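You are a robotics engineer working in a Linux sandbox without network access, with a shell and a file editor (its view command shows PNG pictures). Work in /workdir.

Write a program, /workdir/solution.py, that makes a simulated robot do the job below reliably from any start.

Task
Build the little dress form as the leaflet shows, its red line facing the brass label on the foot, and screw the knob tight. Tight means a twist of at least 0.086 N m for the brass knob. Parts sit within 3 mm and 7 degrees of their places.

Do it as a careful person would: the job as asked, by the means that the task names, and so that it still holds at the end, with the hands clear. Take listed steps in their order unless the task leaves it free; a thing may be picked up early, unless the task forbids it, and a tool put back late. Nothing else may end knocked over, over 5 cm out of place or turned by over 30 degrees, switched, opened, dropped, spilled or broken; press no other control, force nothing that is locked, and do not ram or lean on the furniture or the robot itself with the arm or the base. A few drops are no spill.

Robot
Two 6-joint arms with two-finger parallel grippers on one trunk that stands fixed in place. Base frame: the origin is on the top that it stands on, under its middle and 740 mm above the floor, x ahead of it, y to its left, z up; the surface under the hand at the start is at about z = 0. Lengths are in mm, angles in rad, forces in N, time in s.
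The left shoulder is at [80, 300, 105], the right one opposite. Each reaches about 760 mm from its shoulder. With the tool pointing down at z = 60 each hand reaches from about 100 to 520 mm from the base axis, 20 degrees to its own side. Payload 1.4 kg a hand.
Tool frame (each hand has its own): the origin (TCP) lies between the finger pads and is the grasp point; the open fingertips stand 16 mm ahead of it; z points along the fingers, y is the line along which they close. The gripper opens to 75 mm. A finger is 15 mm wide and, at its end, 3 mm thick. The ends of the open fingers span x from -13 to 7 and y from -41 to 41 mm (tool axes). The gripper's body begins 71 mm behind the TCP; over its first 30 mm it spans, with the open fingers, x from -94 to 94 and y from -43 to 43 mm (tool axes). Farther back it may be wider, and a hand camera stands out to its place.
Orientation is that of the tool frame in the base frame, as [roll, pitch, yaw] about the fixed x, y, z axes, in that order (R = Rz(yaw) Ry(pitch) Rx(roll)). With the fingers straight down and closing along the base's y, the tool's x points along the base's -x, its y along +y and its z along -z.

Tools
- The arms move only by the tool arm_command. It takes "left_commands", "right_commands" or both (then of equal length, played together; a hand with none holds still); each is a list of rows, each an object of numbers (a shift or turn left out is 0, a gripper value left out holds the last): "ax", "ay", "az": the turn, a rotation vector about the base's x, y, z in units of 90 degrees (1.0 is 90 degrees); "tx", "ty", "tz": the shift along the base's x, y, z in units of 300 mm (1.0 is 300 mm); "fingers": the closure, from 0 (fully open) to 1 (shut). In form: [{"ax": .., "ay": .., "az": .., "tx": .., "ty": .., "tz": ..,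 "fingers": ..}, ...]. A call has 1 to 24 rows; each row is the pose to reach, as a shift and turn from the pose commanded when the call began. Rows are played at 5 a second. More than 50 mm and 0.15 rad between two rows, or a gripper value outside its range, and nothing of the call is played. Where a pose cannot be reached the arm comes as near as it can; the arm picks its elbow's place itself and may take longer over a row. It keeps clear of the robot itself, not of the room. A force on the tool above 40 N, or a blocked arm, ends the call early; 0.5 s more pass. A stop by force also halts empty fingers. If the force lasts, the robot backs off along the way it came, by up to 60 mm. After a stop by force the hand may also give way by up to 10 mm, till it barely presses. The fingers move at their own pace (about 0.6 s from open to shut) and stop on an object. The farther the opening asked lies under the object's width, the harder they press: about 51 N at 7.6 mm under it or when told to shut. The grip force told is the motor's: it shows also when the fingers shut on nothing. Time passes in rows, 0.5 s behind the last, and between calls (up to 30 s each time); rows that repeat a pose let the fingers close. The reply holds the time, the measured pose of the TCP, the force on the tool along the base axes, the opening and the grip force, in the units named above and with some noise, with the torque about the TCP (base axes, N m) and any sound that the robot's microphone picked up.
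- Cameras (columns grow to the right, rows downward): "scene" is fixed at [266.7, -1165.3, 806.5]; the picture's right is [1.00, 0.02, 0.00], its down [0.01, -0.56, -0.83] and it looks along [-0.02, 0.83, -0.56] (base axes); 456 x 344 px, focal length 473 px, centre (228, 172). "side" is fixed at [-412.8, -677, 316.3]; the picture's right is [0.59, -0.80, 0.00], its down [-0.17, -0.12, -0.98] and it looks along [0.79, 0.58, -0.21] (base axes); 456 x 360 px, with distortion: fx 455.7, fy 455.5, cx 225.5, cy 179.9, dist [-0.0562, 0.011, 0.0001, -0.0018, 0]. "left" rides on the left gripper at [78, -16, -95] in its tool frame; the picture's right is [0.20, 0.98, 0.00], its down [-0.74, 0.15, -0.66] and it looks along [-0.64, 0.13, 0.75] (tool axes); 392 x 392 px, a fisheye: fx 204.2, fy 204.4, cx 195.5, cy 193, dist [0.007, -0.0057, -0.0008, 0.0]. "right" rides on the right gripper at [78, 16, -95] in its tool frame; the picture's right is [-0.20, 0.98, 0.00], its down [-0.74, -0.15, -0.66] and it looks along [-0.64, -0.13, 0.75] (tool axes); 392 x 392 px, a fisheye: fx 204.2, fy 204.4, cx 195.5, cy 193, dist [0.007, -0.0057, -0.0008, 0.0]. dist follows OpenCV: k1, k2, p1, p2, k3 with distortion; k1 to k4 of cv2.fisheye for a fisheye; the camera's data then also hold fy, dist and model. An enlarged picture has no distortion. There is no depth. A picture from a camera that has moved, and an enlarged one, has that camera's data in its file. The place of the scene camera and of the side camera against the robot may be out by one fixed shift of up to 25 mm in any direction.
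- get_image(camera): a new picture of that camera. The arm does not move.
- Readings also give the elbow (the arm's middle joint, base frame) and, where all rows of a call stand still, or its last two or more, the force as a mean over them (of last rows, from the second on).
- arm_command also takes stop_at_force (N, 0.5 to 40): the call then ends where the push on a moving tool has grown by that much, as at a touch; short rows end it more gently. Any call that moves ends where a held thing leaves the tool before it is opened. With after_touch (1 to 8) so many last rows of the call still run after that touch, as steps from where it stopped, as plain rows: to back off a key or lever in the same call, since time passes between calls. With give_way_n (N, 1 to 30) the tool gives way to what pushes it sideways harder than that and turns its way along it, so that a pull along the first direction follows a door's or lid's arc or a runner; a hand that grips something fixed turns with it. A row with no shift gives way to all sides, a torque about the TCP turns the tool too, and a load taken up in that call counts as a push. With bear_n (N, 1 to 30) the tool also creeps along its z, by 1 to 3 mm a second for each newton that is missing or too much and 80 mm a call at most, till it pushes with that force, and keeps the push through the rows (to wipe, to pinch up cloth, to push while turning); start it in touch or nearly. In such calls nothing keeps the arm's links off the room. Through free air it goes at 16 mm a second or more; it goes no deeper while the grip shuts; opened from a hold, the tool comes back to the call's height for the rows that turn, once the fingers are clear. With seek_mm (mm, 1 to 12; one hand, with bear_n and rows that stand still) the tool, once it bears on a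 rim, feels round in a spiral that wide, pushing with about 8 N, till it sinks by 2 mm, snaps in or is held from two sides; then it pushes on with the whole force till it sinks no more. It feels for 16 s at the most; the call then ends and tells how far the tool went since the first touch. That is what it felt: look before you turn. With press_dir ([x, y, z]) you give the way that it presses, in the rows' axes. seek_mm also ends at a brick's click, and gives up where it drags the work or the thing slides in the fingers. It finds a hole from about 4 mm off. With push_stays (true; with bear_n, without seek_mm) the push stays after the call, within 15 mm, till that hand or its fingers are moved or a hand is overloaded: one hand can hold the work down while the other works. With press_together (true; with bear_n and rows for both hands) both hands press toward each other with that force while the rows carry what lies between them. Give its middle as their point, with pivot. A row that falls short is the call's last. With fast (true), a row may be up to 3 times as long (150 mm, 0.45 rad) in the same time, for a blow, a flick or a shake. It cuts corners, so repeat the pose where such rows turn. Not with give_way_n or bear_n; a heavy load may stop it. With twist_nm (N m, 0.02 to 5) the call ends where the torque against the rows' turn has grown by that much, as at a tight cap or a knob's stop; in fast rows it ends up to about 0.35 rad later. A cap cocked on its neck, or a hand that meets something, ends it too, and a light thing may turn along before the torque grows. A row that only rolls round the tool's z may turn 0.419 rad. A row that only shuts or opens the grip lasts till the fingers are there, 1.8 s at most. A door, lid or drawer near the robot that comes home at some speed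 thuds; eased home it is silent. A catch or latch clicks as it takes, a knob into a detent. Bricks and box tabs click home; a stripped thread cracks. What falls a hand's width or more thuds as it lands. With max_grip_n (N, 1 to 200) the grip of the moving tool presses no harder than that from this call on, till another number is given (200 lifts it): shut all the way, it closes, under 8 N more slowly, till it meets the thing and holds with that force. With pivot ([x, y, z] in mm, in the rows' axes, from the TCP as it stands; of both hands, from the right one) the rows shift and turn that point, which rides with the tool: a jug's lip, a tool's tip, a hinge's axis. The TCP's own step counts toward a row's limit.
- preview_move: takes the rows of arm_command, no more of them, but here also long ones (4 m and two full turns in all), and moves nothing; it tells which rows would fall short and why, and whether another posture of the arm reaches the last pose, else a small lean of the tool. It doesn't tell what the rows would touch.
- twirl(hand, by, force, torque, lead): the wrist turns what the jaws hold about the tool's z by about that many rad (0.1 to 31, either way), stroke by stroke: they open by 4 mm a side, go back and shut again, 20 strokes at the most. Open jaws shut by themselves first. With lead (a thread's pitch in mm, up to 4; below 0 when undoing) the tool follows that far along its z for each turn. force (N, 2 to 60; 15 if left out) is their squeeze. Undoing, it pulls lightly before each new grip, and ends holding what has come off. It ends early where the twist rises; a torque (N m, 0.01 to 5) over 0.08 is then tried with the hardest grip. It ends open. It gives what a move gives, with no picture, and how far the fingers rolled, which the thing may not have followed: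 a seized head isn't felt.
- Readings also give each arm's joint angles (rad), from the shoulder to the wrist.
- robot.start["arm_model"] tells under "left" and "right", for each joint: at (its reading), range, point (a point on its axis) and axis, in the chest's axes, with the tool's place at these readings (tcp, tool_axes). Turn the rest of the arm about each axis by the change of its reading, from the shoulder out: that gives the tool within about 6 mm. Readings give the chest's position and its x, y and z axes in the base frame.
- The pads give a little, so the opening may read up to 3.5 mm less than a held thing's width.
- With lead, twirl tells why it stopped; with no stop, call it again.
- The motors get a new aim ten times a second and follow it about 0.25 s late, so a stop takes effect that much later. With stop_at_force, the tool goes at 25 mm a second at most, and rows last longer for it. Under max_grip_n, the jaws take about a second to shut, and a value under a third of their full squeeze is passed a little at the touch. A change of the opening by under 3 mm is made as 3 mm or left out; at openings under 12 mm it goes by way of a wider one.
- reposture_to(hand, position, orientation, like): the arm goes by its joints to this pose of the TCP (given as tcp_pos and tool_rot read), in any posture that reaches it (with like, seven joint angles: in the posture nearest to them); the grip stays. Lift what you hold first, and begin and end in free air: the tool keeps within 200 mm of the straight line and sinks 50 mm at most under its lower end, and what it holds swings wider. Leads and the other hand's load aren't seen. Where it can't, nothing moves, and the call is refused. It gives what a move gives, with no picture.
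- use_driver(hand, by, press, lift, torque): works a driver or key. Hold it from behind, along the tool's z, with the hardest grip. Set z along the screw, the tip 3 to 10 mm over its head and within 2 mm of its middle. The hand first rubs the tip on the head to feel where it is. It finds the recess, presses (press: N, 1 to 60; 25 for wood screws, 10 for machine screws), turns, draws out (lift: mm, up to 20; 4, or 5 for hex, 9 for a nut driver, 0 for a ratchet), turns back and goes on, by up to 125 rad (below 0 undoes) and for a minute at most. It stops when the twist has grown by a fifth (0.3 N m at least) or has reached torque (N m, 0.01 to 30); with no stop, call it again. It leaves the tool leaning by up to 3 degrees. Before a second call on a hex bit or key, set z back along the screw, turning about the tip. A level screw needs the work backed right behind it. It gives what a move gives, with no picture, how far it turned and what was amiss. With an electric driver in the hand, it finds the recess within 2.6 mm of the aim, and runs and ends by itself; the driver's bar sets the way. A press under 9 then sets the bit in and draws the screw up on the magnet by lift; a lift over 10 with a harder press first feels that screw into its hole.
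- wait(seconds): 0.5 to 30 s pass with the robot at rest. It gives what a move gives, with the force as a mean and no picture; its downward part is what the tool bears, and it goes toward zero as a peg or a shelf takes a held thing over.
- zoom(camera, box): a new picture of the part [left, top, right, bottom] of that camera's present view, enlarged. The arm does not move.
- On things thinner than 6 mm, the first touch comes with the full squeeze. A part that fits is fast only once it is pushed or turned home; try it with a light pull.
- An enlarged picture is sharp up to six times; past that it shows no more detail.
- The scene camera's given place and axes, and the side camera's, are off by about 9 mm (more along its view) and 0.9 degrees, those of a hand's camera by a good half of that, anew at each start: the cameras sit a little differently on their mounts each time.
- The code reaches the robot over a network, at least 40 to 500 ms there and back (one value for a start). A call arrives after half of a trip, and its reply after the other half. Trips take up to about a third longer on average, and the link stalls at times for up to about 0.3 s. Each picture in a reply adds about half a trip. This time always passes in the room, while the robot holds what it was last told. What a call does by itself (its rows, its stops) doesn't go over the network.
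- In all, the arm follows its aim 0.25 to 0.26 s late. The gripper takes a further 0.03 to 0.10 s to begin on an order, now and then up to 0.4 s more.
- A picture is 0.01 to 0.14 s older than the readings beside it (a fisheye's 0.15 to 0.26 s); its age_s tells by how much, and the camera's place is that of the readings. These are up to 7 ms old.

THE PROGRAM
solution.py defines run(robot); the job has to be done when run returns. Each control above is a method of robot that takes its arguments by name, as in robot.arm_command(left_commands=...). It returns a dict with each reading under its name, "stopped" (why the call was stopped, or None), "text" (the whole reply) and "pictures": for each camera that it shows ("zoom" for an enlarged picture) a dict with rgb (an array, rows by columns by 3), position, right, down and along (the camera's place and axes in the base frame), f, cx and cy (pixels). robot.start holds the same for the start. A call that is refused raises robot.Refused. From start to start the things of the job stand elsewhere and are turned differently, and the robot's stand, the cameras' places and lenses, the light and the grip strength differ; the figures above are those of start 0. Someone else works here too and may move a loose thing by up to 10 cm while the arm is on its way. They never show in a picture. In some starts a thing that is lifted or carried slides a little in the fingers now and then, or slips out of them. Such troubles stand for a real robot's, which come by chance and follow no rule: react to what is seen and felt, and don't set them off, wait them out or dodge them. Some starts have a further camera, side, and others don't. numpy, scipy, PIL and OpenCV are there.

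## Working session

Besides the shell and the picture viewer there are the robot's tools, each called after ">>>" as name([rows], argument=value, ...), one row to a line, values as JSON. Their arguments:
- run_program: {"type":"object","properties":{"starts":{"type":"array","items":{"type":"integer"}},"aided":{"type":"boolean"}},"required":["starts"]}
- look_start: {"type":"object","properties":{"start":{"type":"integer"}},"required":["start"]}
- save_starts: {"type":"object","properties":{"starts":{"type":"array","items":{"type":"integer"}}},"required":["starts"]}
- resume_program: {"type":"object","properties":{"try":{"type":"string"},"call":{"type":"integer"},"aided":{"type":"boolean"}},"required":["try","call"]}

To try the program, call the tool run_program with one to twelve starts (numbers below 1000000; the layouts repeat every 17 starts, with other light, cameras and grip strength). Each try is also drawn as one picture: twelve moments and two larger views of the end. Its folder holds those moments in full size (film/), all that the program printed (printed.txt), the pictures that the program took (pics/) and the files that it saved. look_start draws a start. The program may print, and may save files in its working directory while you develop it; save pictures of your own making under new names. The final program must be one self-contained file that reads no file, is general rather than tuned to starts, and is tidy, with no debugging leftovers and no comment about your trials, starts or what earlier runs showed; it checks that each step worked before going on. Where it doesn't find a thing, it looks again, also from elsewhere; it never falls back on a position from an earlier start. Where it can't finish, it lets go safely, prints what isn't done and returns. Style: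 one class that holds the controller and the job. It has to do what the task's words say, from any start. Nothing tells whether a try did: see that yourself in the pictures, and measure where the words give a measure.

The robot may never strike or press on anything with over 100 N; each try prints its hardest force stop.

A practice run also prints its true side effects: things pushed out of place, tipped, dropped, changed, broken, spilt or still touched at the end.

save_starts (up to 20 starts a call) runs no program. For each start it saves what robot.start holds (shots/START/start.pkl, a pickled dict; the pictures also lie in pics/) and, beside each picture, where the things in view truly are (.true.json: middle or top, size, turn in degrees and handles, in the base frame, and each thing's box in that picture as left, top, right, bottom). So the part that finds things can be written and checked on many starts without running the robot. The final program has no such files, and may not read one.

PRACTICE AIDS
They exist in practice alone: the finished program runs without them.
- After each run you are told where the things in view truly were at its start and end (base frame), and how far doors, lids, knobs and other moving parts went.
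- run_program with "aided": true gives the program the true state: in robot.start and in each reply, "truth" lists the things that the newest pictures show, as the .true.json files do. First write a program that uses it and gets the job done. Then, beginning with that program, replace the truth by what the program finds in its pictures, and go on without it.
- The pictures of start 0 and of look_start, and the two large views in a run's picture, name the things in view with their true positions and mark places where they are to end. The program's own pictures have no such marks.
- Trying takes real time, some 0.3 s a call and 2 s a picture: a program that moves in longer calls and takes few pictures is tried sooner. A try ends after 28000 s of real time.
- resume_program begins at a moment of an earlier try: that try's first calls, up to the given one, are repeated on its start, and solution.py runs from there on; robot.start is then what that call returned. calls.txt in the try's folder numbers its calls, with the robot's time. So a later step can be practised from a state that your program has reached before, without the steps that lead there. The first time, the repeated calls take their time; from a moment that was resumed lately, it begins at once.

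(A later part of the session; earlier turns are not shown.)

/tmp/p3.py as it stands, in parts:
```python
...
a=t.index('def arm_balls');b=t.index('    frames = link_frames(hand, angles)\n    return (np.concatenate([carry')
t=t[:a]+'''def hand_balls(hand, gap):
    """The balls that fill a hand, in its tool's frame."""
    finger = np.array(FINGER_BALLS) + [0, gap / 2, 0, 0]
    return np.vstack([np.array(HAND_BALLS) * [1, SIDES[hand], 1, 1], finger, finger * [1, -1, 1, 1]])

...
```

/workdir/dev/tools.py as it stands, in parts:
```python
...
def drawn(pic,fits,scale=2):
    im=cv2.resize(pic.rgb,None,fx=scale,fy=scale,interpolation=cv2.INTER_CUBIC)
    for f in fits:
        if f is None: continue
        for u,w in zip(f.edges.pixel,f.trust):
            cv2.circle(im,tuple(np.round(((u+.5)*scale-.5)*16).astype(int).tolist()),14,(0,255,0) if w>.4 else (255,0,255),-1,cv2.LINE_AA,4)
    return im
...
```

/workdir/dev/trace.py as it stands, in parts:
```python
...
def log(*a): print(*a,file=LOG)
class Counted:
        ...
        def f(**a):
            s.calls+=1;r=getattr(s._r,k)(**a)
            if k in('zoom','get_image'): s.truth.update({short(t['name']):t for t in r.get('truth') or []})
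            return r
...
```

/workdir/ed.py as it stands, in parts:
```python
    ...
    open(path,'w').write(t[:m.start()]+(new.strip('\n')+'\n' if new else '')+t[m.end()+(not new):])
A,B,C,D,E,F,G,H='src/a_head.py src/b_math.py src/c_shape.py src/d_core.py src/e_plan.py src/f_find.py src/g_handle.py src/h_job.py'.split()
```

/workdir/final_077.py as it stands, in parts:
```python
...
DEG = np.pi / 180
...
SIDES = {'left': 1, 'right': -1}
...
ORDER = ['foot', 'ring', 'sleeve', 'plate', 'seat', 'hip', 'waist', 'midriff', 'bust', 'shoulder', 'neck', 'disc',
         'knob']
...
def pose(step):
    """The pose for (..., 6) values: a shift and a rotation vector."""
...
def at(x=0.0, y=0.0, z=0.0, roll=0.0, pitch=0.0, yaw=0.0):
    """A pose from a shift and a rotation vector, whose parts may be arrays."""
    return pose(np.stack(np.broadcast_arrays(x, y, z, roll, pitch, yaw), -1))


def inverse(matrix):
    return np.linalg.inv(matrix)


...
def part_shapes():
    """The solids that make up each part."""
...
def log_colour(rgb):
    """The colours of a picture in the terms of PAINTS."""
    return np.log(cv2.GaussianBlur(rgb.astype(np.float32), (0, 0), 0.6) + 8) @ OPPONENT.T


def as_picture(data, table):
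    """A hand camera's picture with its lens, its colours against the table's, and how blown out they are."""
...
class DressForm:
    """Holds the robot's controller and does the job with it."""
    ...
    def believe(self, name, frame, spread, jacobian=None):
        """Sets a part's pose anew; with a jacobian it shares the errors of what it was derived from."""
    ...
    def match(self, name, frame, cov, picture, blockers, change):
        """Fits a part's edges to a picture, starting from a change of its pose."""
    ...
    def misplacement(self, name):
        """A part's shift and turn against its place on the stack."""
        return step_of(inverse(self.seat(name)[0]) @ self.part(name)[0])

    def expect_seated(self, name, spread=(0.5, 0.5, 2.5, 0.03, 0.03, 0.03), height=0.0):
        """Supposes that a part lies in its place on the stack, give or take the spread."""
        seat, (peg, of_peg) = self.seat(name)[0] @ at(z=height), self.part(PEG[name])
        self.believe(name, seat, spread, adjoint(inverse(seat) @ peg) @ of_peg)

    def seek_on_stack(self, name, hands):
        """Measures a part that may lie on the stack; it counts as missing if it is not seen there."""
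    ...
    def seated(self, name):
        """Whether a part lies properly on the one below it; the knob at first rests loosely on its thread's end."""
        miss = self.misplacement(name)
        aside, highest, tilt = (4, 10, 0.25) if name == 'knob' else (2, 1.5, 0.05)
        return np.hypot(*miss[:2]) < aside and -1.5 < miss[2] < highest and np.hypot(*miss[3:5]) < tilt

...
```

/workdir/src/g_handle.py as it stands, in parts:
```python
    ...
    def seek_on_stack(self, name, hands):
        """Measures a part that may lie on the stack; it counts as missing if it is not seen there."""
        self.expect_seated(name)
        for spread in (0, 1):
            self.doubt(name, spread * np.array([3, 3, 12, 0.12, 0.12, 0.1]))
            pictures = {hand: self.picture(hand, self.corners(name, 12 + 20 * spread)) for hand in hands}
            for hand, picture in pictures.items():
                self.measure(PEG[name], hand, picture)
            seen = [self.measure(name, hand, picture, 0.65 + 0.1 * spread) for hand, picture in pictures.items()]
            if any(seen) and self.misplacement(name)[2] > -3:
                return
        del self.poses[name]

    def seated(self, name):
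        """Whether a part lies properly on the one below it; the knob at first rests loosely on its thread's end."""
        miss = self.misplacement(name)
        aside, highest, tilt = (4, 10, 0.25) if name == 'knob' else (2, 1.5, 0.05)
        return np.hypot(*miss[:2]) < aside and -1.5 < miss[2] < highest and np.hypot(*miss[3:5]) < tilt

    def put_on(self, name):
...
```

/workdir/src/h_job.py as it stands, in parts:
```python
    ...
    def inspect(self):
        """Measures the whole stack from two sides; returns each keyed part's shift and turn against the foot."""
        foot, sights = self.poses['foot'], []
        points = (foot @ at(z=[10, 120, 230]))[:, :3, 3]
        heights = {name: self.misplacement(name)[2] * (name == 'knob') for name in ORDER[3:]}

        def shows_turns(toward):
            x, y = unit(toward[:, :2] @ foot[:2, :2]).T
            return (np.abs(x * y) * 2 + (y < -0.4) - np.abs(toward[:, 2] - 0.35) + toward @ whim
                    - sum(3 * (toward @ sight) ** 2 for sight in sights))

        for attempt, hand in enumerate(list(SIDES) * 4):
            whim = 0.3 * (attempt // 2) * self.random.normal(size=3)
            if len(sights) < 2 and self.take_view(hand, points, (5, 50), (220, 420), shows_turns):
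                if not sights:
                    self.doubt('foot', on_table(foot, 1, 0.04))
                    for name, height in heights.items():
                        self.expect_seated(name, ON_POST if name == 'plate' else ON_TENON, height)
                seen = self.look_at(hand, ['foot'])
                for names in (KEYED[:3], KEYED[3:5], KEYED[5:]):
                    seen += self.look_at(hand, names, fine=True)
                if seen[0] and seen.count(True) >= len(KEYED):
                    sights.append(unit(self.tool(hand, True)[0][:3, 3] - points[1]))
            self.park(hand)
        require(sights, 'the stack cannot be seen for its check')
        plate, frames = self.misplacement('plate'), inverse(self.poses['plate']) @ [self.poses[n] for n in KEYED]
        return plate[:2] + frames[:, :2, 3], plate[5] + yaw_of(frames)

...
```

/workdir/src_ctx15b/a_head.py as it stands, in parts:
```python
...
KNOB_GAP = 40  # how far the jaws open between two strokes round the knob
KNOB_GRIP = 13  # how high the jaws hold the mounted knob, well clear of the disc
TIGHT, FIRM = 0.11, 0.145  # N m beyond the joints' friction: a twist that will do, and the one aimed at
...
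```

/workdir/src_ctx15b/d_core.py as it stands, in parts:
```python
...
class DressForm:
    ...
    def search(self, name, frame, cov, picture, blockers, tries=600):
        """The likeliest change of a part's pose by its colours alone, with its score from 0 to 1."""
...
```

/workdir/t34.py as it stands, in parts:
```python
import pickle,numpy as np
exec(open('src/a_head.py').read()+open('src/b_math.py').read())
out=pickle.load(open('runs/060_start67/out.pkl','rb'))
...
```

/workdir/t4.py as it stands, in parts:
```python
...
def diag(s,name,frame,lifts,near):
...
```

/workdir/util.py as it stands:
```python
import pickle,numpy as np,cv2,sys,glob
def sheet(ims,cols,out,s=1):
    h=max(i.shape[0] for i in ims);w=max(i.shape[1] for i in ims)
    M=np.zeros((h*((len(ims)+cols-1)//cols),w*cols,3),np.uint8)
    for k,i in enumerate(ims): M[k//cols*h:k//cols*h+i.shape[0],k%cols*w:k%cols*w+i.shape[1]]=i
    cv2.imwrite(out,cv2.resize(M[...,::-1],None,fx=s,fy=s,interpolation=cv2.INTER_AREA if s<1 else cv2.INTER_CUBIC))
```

```bash
cd /workdir && python - <<'E'
import glob,re,numpy as np
rows=[]
for d in sorted(glob.glob('runs/0[67]*_start*')):
    try: L=open(d+'/log.txt').read().split('\n')
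    except: continue
    cur=None
    for i,l in enumerate(L):
        m=re.search(r'put_on (\w+)',l)
        if m: cur=m.group(1)
        if ' seated ' in l and cur=='knob':
            v=re.findall(r'-?\d+\.?\d*',l.split('seated')[1])
            if len(v)==6: rows.append((d[5:],'True' in l,np.array(v,float),L[i-2].strip(),L[i-1].strip()))
            else: print(d,l)
print(len(rows))
V=np.array([r[2] for r in rows])
print('xy',np.percentile(np.hypot(V[:,0],V[:,1]),[50,90,97,100]),'z',np.percentile(V[:,2],[0,3,10,50,90,97,100]),'tilt',np.percentile(np.hypot(V[:,3],V[:,4]),[50,90,97,100]))
for r in rows:
    v=r[2]
    if np.hypot(*v[:2])>1.6 or not 3<v[2]<7.5 or np.hypot(*v[3:5])>5: print(*r)
E
grep -n "def seat" -A12 src/e_plan.py; cat src/f_find.py | sed -n '/def find_missing/,/def examine/p'; grep -n "def " src/f_find.py
```

```text
runs/066_start91   1442 seated False False
runs/066_start91   1490 seated False False
runs/066_start91   1557 seated False False
runs/066_start91   1630 seated False False
runs/066_start91   1678 seated False False
runs/066_start91   1907 seated False False
runs/066_start91   2051 seated False False
runs/066_start91   2213 seated False False
runs/066_start91   2260 seated False False
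runs/066_start91   2385 seated False False
runs/066_start91   2506 seated False False
runs/066_start91   2578 seated False False
runs/066_start91   2633 seated False False
runs/066_start93   1039 seated False False
runs/070_start111    990 seated False False
runs/073_start124   1202 seated False False
runs/073_start124   1282 seated False False
runs/073_start124   1343 seated False False
runs/073_start124   1430 seated False False
runs/073_start124   1478 seated False False
runs/073_start124   1556 seated False False
runs/073_start124   1619 seated False False
runs/073_start124   1685 seated False False
runs/073_start124   1779 seated False False
runs/073_start124   1851 seated False False
runs/073_start124   1886 seated False False
runs/073_start124   1937 seated False False
runs/073_start124   1979 seated False False
runs/073_start124   2055 seated False False
runs/073_start124   2106 seated False False
97
xy [0.42       0.78779438 1.23405338 3.12822633] z [-1.81    5.136   5.85    6.15    6.414   6.6112 67.31  ] tilt [ 0.46872167  1.06649928  1.57975142 14.25037894]
066_start91 False [ 0.09  1.41 67.31  0.93 14.22  0.3 ] p417 l !shou 0.08 !knob 0.25 p418 l !shou 0.08 knob 0.77
069_start107 True [-1.87  0.58  6.09  0.1   0.5  -2.28] p327 r ~knob 0.93 p328 l shou 1.00 knob 0.92
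071_start116 False [ 2.43 -1.97 -1.81 -0.59  0.2   0.04] p240 l shou 0.98 !knob 0.73 p241 l shou 1.00 knob 0.85
245:    def seat(self, name):
246-        """Where a part belongs, with the height of its peg's tip above that."""
247-        peg = PEG[name]
248-        height = sum(HEIGHT[n] for n in ORDER[ORDER.index(peg):ORDER.index(name)])
249-        return self.poses[peg] @ at(z=height), PEG_TIP[peg] - height
250-
251-    def rate_grasps(self, hand, name, frames, tools, widths, on_stack=False):
252-        """For each of (n, 4, 4) places of a part and each grasp: the score and the best spin."""
253-        spins = self.spins(name, frames[0])
254-        lifts = [0, self.seat(name)[1] + ARRIVAL[-1]] if on_stack else [0, HOVER / 2, HOVER]
255-        curl = None if on_stack else curl_for(name, frames[0])
256-        score = self.rate(hand, frames[:, None, None] @ at(yaw=spins)[:, None] @ tools, lifts, opening(widths),
257-                          curl, near=self.built[-2:] + [PEG[name]], moved=name)
    def find_missing(self):
        """Seeks each missing part near where it was last seen, then all over the table, from ever other sides."""
        for attempt in range(60):
            if not self.missing():
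                return
            name = self.missing()[0]
            if attempt > 11 and len(self.built) > 1:
                self.upset.add(name)
            fell_on_stack = name == ORDER[len(self.built)] and attempt % 6 == 1
            hint = self.hints.get(name)
            if hint is None or attempt % 12 > 5:
                hint = self.random.uniform([100, -520, 0], [560, 520, 0])
            if fell_on_stack:
                points, limits = (self.seat(name)[0] @ at(z=[-20, 50]))[:, :3, 3], [(5, 40), (160, 320)]
            else:
                points, limits = hint[None] * [1, 1, 0], [(42, 66), (240, 360)]
            side = unit(self.random.normal(size=3) * [1, 1, 0])
            for hand in sorted(SIDES, key=lambda h: -SIDES[h] * points[0, 1] + self.random.normal() * 100):
                self.park(self.other(hand))
                if self.take_view(hand, points, *limits, lambda toward: toward @ side):
                    if fell_on_stack:
                        self.seek_on_stack(name, [hand])
                    self.review(hand, self.picture(hand))
                    break
        require(not self.missing(), 'not found: ' + ', '.join(self.missing()))
4:    def loose(self):
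8:    def missing(self):
11:    def past_robot(self, hand, points):
22:    def open_table(self, hand, picture):
34:    def candidates(self, hand, picture):
53:    def fit_anew(self, name, spot, hand, picture):
57:        def trial(seed, leaning):
64:        def judged(t, change):
80:    def colours_on(self, solid, faces, across, frame, picture, blockers, squareness):
90:    def label_shown(self, frame, picture, blockers):
95:    def front_shown(self, name, hand, picture):
107:    def examine(self, name):
113:        def squarely(toward):
137:    def discover(self, hand, picture):
159:    def review(self, hand, picture):
175:    def survey(self):
196:    def map_table(self, views):
216:    def find_missing(self):
```

```bash
cd /workdir && cat dev/tools.py | head -60; grep -n "def as_picture" -A28 src/*.py; cat runs/078_start1023/pics/910_zoom.json; ls *.py | tr '\n' ' '
```

```text
import pickle
np.set_printoptions(precision=2, suppress=True, linewidth=200)
LONG={'iron foot':'foot','felt ring':'ring','turned sleeve':'sleeve','oval plate':'plate','neck disc':'disc','brass knob':'knob'}
def short(n): return LONG.get(n,n.split()[0])
def truth_pose(t):
    T=at(*t['centre'],yaw=t['yaw']*DEG)
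    if t['name']=='brass knob': return T@at(yaw=-90*DEG)@at(roll=90*DEG)@at(z=-14)
    T[2,3]=0;return T
def save(name,rgb): cv2.imwrite(name+'.png',rgb[...,::-1])
def drawn(pic,fits,scale=2):
    im=cv2.resize(pic.rgb,None,fx=scale,fy=scale,interpolation=cv2.INTER_CUBIC)
    for f in fits:
        if f is None: continue
        for u,w in zip(f.edges.pixel,f.trust):
            cv2.circle(im,tuple(np.round(((u+.5)*scale-.5)*16).astype(int).tolist()),14,(0,255,0) if w>.4 else (255,0,255),-1,cv2.LINE_AA,4)
    return im
def aided_init(s):
    for t in s.robot.start['truth']:
        n=short(t['name'])
        if n in ORDER: s.believe(n,truth_pose(t),[1.5,1.5,.05,.001,.001,.02] if n!='knob' else [1.5,.05,1.5,.001,.1,.001])
    for h,arm in s.arms.items():
        d=s.robot.start['pictures'][h];arm.table=np.median(log_colour(d['rgb'])[30:150,60:330].reshape(-1,3),0);arm.lens=as_picture(d,arm.table);del arm.lens.rgb,arm.lens.colour
def look_all(s,h,tag=None):
    pic=s.picture(h);F=[];out=[]
    for n in sorted(s.poses,key=lambda n:np.linalg.norm(s.in_view(n,h)[0][:3,3])/max(x.radius for x in s.shapes[n])):
        s.fit=None;r=s.measure(n,h,pic)
        if r is not None: F.append(s.fit);out.append('%s%s %.2f'%('' if r else '!',n,s.fit.quality if s.fit else -1))
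    if tag: save(tag,drawn(pic,F));print(tag,' '.join(out))
    return pic
def goto(s,h,T,**k):
    q=s.angles_to(h,T)
    if room_in_joints(q)<.02: return False
    return s.follow(h,[q],**k)
def line(s,h,T,**k):
    q=s.line_to(h,T)
    if room_in_joints(q).min()<.02: print('unreachable line',h,T[:3,3],q[-1]);return False
    return s.follow(h,q,**k)
def calib(s):
    for h in SIDES:
        s.regain(h);g=SIDES[h];look_all(s,h)
        for i,(p,yaw,tilt) in enumerate([((330,300,230),0,25),((350,150,220),-50,30),((350,380,220),40,30),((300,120,200),-20,15),((380,280,200),-80,45),((300,330,250),0,30)]):
            goto(s,h,at(p[0],p[1]*g,p[2])@pointing(yaw*DEG*g,tilt*DEG));look_all(s,h)
def box(s,n,pad=6):
    P=np.vstack([x.points for x in s.shapes[n]]);lo,hi=P.min(0)-pad,P.max(0)+pad
    return carry(s.part(n)[0],np.array([[x,y,z] for x in(lo[0],hi[0]) for y in(lo[1],hi[1]) for z in(lo[2],hi[2])]))
def hold(s,h,n,spread=(1,1,1,.02,.02,.03)):
    tool,jt=s.tool(h);part,jp=s.part(n);rel=inverse(tool)@part
    s.believe(n,rel,spread,jp-adjoint(inverse(rel))@jt);s.holder[n]=h
def letgo(s,n,spread=(1,1,1,.01,.01,.03)):
    part,jp=s.part(n);s.believe(n,part,spread,jp);del s.holder[n]
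def aided_cards(s):
    s.cards=[]
    for t in s.robot.start['truth']:
        if t['size'][0]>200:
            w=t['size'][0]/2
            for a in np.linspace(-w,w,5)[:-1]:
                P=carry(at(*t['centre'],yaw=t['yaw']*DEG),np.array([[a,-t['size'][1]/2,0],[a+w/2,-t['size'][1]/2,0]]));s.cards.append((P[:,0].min(),P[:,1].min(),P[:,1].max()))
src/c_shape.py:166:def as_picture(data, table):
src/c_shape.py-167-    """A hand camera's picture with its lens, its colours against the table's, and how blown out they are."""
src/c_shape.py-168-    blown = ((data['rgb'].max(-1) - 232.0) / 18).clip(0, 1)
src/c_shape.py-169-    return Record(rgb=data['rgb'], colour=np.dstack([log_colour(data['rgb']) - table, blown]).astype(np.float32),
src/c_shape.py-170-                  focal=np.array([data['f'], data.get('fy', data['f'])]),
src/c_shape.py-171-                  centre=np.array([data['cx'], data['cy']]) - 0.5, size=np.array(data['rgb'].shape[1::-1]),
src/c_shape.py-172-                  lens=[*data['dist'][::-1], 1] if data.get('model') == 'fisheye' else None)
src/c_shape.py-173-
src/c_shape.py-174-
src/c_shape.py-175-def project(picture, points):
src/c_shape.py-176-    """Pixels of points given in the camera's frame."""
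src/c_shape.py-177-    if picture.lens is None:
src/c_shape.py-178-        return points[..., :2] / np.maximum(points[..., 2:], 1) * picture.focal + picture.centre
src/c_shape.py-179-    r = np.linalg.norm(points[..., :2], axis=-1, keepdims=True) + 1e-9
src/c_shape.py-180-    t = np.arctan2(r, points[..., 2:])
src/c_shape.py-181-    return points[..., :2] * t * np.polyval(picture.lens, t * t) / r * picture.focal + picture.centre
src/c_shape.py-182-
src/c_shape.py-183-
src/c_shape.py-184-def rays(picture, pixels):
src/c_shape.py-185-    """The directions of pixels in the camera's frame."""
src/c_shape.py-186-    xy = (pixels - picture.centre) / picture.focal
src/c_shape.py-187-    if picture.lens is None:
src/c_shape.py-188-        return unit(np.c_[xy, np.ones(len(xy))])
src/c_shape.py-189-    r = t = np.linalg.norm(xy, axis=1) + 1e-9
src/c_shape.py-190-    for _ in range(4):
src/c_shape.py-191-        t = r / np.polyval(picture.lens, t * t)
src/c_shape.py-192-    return np.c_[xy * (np.sin(t) / r)[:, None], np.cos(t)]
src/c_shape.py-193-
src/c_shape.py-194-
{"position": [92.2, 265.3, 291.0], "right": [0.4107, 0.8965, -0.1663], "down": [-0.1511, 0.2468, 0.9572], "along": [0.8992, -0.368, 0.2368], "f": 568.7, "cx": 160.6, "cy": 493.8, "age_s": 0.192}a0.py ba0.py ba1.py e1.py e11.py e12.py e13.py e14.py e15.py e16.py e17.py e18.py e19.py e2.py e20.py e21.py e22.py ed.py final_075.py final_077.py fixk.py h0.py k1.py k2.py k3.py k4.py k5.py k6.py k7.py k8.py k9.py kin.py kin2.py kin3.py kin4.py kin5.py kin6.py lint.py maps.py mont.py off.py p1.py p150.py p151.py p152.py p153.py p2.py p3.py pcol.py qs.py sh.py show.py shp.py sim.py solution.py st.py t1.py t10.py t11.py t12.py t13.py t14.py t15.py t15o.py t16.py t17.py t18.py t19.py t2.py t20.py t21.py t22.py t23.py t24.py t25.py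 t26.py t27.py t28.py t29.py t3.py t30.py t31.py t32.py t33.py t34.py t35.py t36.py t37.py t38.py t39.py t4.py t40.py t41.py t42.py t43.py t44.py t45.py t46.py t47.py t48.py t49.py t5.py t50.py t51.py t52.py t53.py t6.py t7.py t8.py t9.py tab.py util.py 
```

```bash
cd /workdir && cat > t54.py <<'E'
import json,pickle,sys,cv2,numpy as np
src=open('final_077.py').read()+open('dev/tools.py').read()
exec(src)
D='runs/078_start1023/pics/'
def load(n,whole):
    d=json.load(open(D+n+'.json'));d['rgb']=cv2.imread(D+n+'.png')[...,::-1].copy()
    T=np.eye(4);T[:3,:3]=Rotation.from_matrix(np.array([d['right'],d['down'],d['along']]).T).as_matrix();T[:3,3]=d['position']
    w=cv2.imread(D+whole+'.png')[...,::-1]
    table=np.median(log_colour(w)[100:200,100:300].reshape(-1,3),0)
    return as_picture(d,table),T
import glob
first={h:sorted(glob.glob(D+'*_%s.png'%h),key=lambda f:int(f.split('/')[-1].split('_')[0]))[2].split('/')[-1][:-4] for h in SIDES}
P={'left':load('910_zoom',first['left']),'right':load('911_zoom',first['right'])}
class Off(DressForm):
    def __init__(s,seed):
        s.shapes=SH;s.random=np.random.default_rng(seed);s.poses={};s.holder={};s.built=ORDER[:-1];s.arms={}
        s.slots={n:slice(54+6*i,60+6*i) for i,n in enumerate(ORDER)};s.cov=np.zeros((54+6*len(ORDER),)*2);s.cam={h:P[h][1] for h in P}
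    def tool(s,hand,camera=False): return s.cam[hand],np.zeros((6,len(s.cov)))
    def blockers(s,hand,skip=None):
        back=inverse(s.cam[hand]);sk=[id(x) for x in s.shapes.get(skip,())]
        return [(x,inverse(back@s.poses[n]),.3) for n in s.poses for x in s.shapes[n] if id(x) not in sk]
    def picture(s,hand,points=None): return P[hand][0]
SH=part_shapes()
S=at(221,195,222,yaw=-150*DEG);DISC=S@at(z=49)
s=Off(0);cams={};ims=[]
for h in P:
    best=None
    for k in range(12):
        cov=np.diag(np.array([8,8,8,.05,.05,.05])**2);fr=inverse(P[h][1])@DISC
        st=s.search('disc',fr,cov,P[h][0],[])[0];f=s.match('disc',fr,cov,P[h][0],[],st)
        if f and (best is None or f.quality>best.quality): best=f
    fr=fr@pose(best.change)
    sf=fr@at(z=-49);f2=max([s.match('shoulder',sf,np.diag(np.array([1.5,1.5,.5,.02,.02,.05])**2),P[h][0],[(x,inverse(fr),.3) for x in SH['disc']]+[(x,inverse(fr@at(z=-18)),.3) for x in SH['neck']],np.zeros(6))],key=lambda f:f.quality)
    cams[h]=DISC@inverse(fr);print(h,best.quality,best.change,f2.quality,f2.change);ims.append(drawn(P[h][0],[best,f2],1))
from util import sheet
sheet(ims,2,'v/a.png')
for height in (0,6):
    out=[]
    for seed in range(40):
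        s=Off(seed);s.cam={h:cams[h]@pose(s.random.normal(size=6)*[.3,.3,.5,.001,.001,.001]) for h in P}
        for n,z in (('shoulder',0),('neck',31),('disc',49)): s.believe(n,S@at(z=z),[.5,.5,.5,.003,.003,.01])
        s.built=['foot','shoulder','neck','disc']
        s.expect_seated=lambda name,s=s:DressForm.expect_seated(s,name,height=height)
        s.seek_on_stack('knob',list(P))
        out.append(s.misplacement('knob')*[1,1,1,57,57,57] if 'knob' in s.poses else np.full(6,np.nan))
        if 'knob' in s.poses and not s.seated('knob'): print('  not seated',out[-1])
    print('prior',height,'z',np.sort(np.array(out)[:,2]).round(1))
E
time python t54.py
```

```text
left 0.9542857142857143 [ -9.67  -6.83 -36.82  -0.16  -0.03   0.02] 0.584070796460177 [ 0.37 -0.03 -0.15 -0.    0.   -0.03]
right 1.0 [ 1.05  2.71 13.83 -0.07 -0.03  0.05] 0.6928104575163399 [ 0.86  0.95 -0.11 -0.    0.01 -0.04]
  not seated [-5.04 -2.41  6.12 -0.45 -0.29  0.8 ]
  not seated [ 4.38  1.36  5.82 -0.39 -0.53 -1.39]
  not seated [-4.38 -2.06  5.4  -0.38 -0.42  0.21]
  not seated [-4.14 -1.94  6.08 -0.43 -0.48 -1.42]
prior 0 z [5.4 5.7 5.8 5.8 5.9 5.9 5.9 6.  6.  6.  6.  6.  6.1 6.1 6.1 6.1 6.1 6.1 6.1 6.1 6.1 6.2 6.2 6.2 6.2 6.2 6.2 6.2 6.2 6.2 6.2 6.2 6.2 6.3 6.3 6.3 6.3 6.4 6.4 6.6]
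  not seated [-5.04 -2.44  6.07 -0.51 -0.32  1.17]
  not seated [ 4.76  1.58  5.97 -0.49 -0.58  0.68]
  not seated [-4.15 -1.99  6.35 -0.32 -0.39 -3.38]
  not seated [-4.09 -1.97  6.03 -0.41 -0.48 -1.63]
prior 6 z [5.9 5.9 6.  6.  6.  6.1 6.1 6.1 6.1 6.1 6.1 6.2 6.2 6.2 6.2 6.2 6.2 6.2 6.2 6.2 6.2 6.2 6.2 6.2 6.3 6.3 6.3 6.3 6.3 6.3 6.3 6.3 6.3 6.3 6.4 6.4 6.4 6.4 6.4 6.6]
real	0m13.010s
user	0m13.102s
sys	0m0.064s
```

View /workdir/v/a.png

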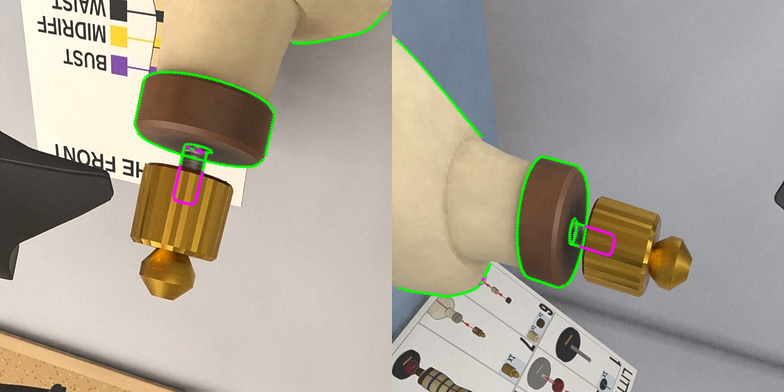

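```bash
cd /workdir && sed -i "s|print('  not seated',out\[-1\])|print('  not seated',out[-1],'shoulder moved',step_of(inverse(S)@s.poses['shoulder'])[:3],'knob off',step_of(inverse(S@at(z=59))@s.poses['knob'])[:3])|" t54.py && python t54.py | cut -c1-170
```

```text
left 0.9542857142857143 [ -9.67  -6.83 -36.82  -0.16  -0.03   0.02] 0.584070796460177 [ 0.37 -0.03 -0.15 -0.    0.   -0.03]
right 1.0 [ 1.05  2.71 13.83 -0.07 -0.03  0.05] 0.6928104575163399 [ 0.86  0.95 -0.11 -0.    0.01 -0.04]
  not seated [-5.04 -2.41  6.12 -0.45 -0.29  0.8 ] shoulder moved [-0.12  0.27 -0.57] knob off [-5.3  -2.01  5.54]
  not seated [ 4.38  1.36  5.82 -0.39 -0.53 -1.39] shoulder moved [0.22 0.56 0.36] knob off [4.65 1.92 6.18]
  not seated [-4.38 -2.06  5.4  -0.38 -0.42  0.21] shoulder moved [0.26 1.02 0.35] knob off [-4.13 -0.93  5.75]
  not seated [-4.14 -1.94  6.08 -0.43 -0.48 -1.42] shoulder moved [ 0.76  0.85 -0.57] knob off [-3.47 -0.97  5.5 ]
prior 0 z [5.4 5.7 5.8 5.8 5.9 5.9 5.9 6.  6.  6.  6.  6.  6.1 6.1 6.1 6.1 6.1 6.1 6.1 6.1 6.1 6.2 6.2 6.2 6.2 6.2 6.2 6.2 6.2 6.2 6.2 6.2 6.2 6.3 6.3 6.3 6.3 6.4 6.4 6.6
  not seated [-5.04 -2.44  6.07 -0.51 -0.32  1.17] shoulder moved [-0.1   0.26 -0.53] knob off [-5.29 -2.03  5.54]
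  not seated [ 4.76  1.58  5.97 -0.49 -0.58  0.68] shoulder moved [0.16 0.52 0.28] knob off [5.04 2.   6.24]
  not seated [-4.15 -1.99  6.35 -0.32 -0.39 -3.38] shoulder moved [ 0.47  0.9  -0.54] knob off [-3.82 -0.87  5.81]
  not seated [-4.09 -1.97  6.03 -0.41 -0.48 -1.63] shoulder moved [ 0.81  0.84 -0.51] knob off [-3.4  -0.95  5.51]
prior 6 z [5.9 5.9 6.  6.  6.  6.1 6.1 6.1 6.1 6.1 6.1 6.2 6.2 6.2 6.2 6.2 6.2 6.2 6.2 6.2 6.2 6.2 6.2 6.2 6.3 6.3 6.3 6.3 6.3 6.3 6.3 6.3 6.3 6.3 6.4 6.4 6.4 6.4 6.4 6.6
```

```bash
cd /workdir && python - <<'E'
import glob,re,numpy as np
n=0
for d in sorted(glob.glob('runs/07[0-9]_start*')):
    try: L=open(d+'/log.txt').read().split('\n')
    except: continue
    cur=None
    for i,l in enumerate(L):
        m=re.search(r'put_on (\w+)',l)
        if m: cur=m.group(1)
        if ' seated ' in l:
            v=re.findall(r'-?\d+\.?\d*',l.split('seated')[1]);n+=1
            if len(v)==6 and ('False' in l or np.hypot(float(v[0]),float(v[1]))>1.5): print(d[5:],cur,l.split('seated')[1],'|',L[i-2].strip(),'|',L[i-1].strip())
print(n)
E
```

```text
070_start122 ring  False [ 0.09  0.16 57.05 12.58 -4.52  3.8 ] | p063 r foot 0.77 ~ring 1.00 | p064 l foot 0.80 ring 1.00
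071_start116 knob  False [ 2.43 -1.97 -1.81 -0.59  0.2   0.04] | p240 l shou 0.98 !knob 0.73 | p241 l shou 1.00 knob 0.85
073_start124 knob  False [-0.31 -0.15  5.92  0.57  3.19  0.44] | p233 r !knob 0.65 | p234 l shou 1.00 knob 0.87
073_start128 ring  False [ 0.28 -1.02 59.73 21.47  8.55  0.65] | p051 r foot 0.94 ring 0.82 | p052 l foot 0.87 ring 0.86
079_start1023 disc  False [ 8.84  3.18  6.83 -9.32 -5.32  0.63] | p209 l shou 0.99 !disc 0.50 | p210 l shou 1.00 disc 0.89
799
```

```bash
cd /workdir && cp -r src src_ctx16a && python - <<'E'
def sub(f,a,b):
    s=open(f).read();assert s.count(a)==1,(f,a,s.count(a));open(f,'w').write(s.replace(a,b))
sub('src/g_handle.py','''        """Whether a part lies properly on the one below it; the knob at first rests loosely on its thread's end."""
        miss = self.misplacement(name)
        aside, highest, tilt = (4, 10, 0.25) if name == 'knob' else (2, 1.5, 0.05)
        return np.hypot(*miss[:2]) < aside and -1.5 < miss[2] < highest and np.hypot(*miss[3:5]) < tilt
''','''        """Whether a part lies properly on the one below it."""
        miss = self.misplacement(name)
        if name == 'knob':  # it can stay up there only on its stud, and lifting it would lift the shoulder
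            return np.linalg.norm(miss[:3] - [0, 0, KNOB_LOOSE]) < 20
        return np.hypot(*miss[:2]) < 2 and abs(miss[2]) < 1.5 and np.hypot(*miss[3:5]) < 0.05
''')
sub('src/g_handle.py','''        self.expect_seated(name)
        for spread in (0, 1):''','''        self.expect_seated(name, height=KNOB_LOOSE * (name == 'knob'))
        for spread in (0, 1):''')
sub('src/a_head.py','''KNOB_GRIP = 13 ''','''KNOB_LOOSE = 6  # how high over the disc the knob rests on its thread's end before it is screwed down
KNOB_GRIP = 13 ''')
sub('src/h_job.py','''        heights = {name: self.misplacement(name)[2] * (name == 'knob') for name in ORDER[3:]}
''','''        heights = {name: self.misplacement(name)[2].clip(0, KNOB_LOOSE * (name == 'knob')) for name in ORDER[3:]}
''')
E
./mk && python lint.py && diff final_077.py solution.py; cat dry; sed -n '/def review/,/def survey/p' src/f_find.py
```

```text
unused ['__init__']
long [] lines 2117
words []
undefined set()
attrs set()
prints ["        print(f'Seeking the {name} again: it', 'has left the hand.' if name in self.holder else 'may have moved.')", "                print(f'Done: knob at {twist:.2f} N m, sections within {shift:.1f} mm and {turn / DEG:.1f} degrees.')", '                print(f\'Not done: {trouble}.\', f\'Not on the stack: {", ".join(left)}.\' if left else \'\')']
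141a142
> KNOB_LOOSE = 6  # how high over the disc the knob rests on its thread's end before it is screwed down
1842c1843
<         self.expect_seated(name)
---
>         self.expect_seated(name, height=KNOB_LOOSE * (name == 'knob'))
1854c1855
<         """Whether a part lies properly on the one below it; the knob at first rests loosely on its thread's end."""
---
>         """Whether a part lies properly on the one below it."""
1856,1857c1857,1859
<         aside, highest, tilt = (4, 10, 0.25) if name == 'knob' else (2, 1.5, 0.05)
<         return np.hypot(*miss[:2]) < aside and -1.5 < miss[2] < highest and np.hypot(*miss[3:5]) < tilt
---
>         if name == 'knob':  # it can stay up there only on its stud, and lifting it would lift the shoulder
>             return np.linalg.norm(miss[:3] - [0, 0, KNOB_LOOSE]) < 20
>         return np.hypot(*miss[:2]) < 2 and abs(miss[2]) < 1.5 and np.hypot(*miss[3:5]) < 0.05
1974c1976
<         heights = {name: self.misplacement(name)[2] * (name == 'knob') for name in ORDER[3:]}
---
>         heights = {name: self.misplacement(name)[2].clip(0, KNOB_LOOSE * (name == 'knob')) for name in ORDER[3:]}
#!/bin/bash
export OMP_NUM_THREADS=1; python t15.py 0 1 2 3 4 5 6 7 > a.txt 2>&1 & python t15.py 8 9 10 11 12 13 14 15 16 > b.txt 2>&1; wait; cat a.txt b.txt | sed -E 's/ [a-z]{4}:(0\.[6-9].|1\.00)//g; s/ [a-z]{4}>:0\.[5-9].//g; s/ insp//g'
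    def review(self, hand, picture):
        """Checks the loose parts in a wide picture and seeks the missing ones; true if none had moved."""
        eye, gone = self.tool(hand, True)[0][:3, 3], []
        distances = {name: np.linalg.norm(self.poses[name][:3, 3] - eye) for name in self.loose() if name in self.poses}
        for name in sorted(distances, key=lambda n: distances[n] / MARKS[n][3]):
            if (distances[name] < 500 and self.past_robot(hand, self.corners(name)).all()
                    and self.measure(name, hand, picture) is False):
                gone.append(name)
        gone = [name for name in gone if self.look_at(hand, [name], self.corners(name, 12))[0] is False]
        gone = [name for name in gone if name != 'foot' or len(self.built) < 4]
        for name in gone:
            self.lose(name)
        if self.missing():
            self.discover(hand, picture)
        return not gone

    def survey(self):
```

```bash
cd /workdir && cp solution.py final_080.py && md5sum solution.py && python -c "
import ast;ast.parse(open('solution.py').read());import solution;print('ok')"
```

```text
570b1e63fa2963ea756345e6f29d6d75  solution.py
ok
```

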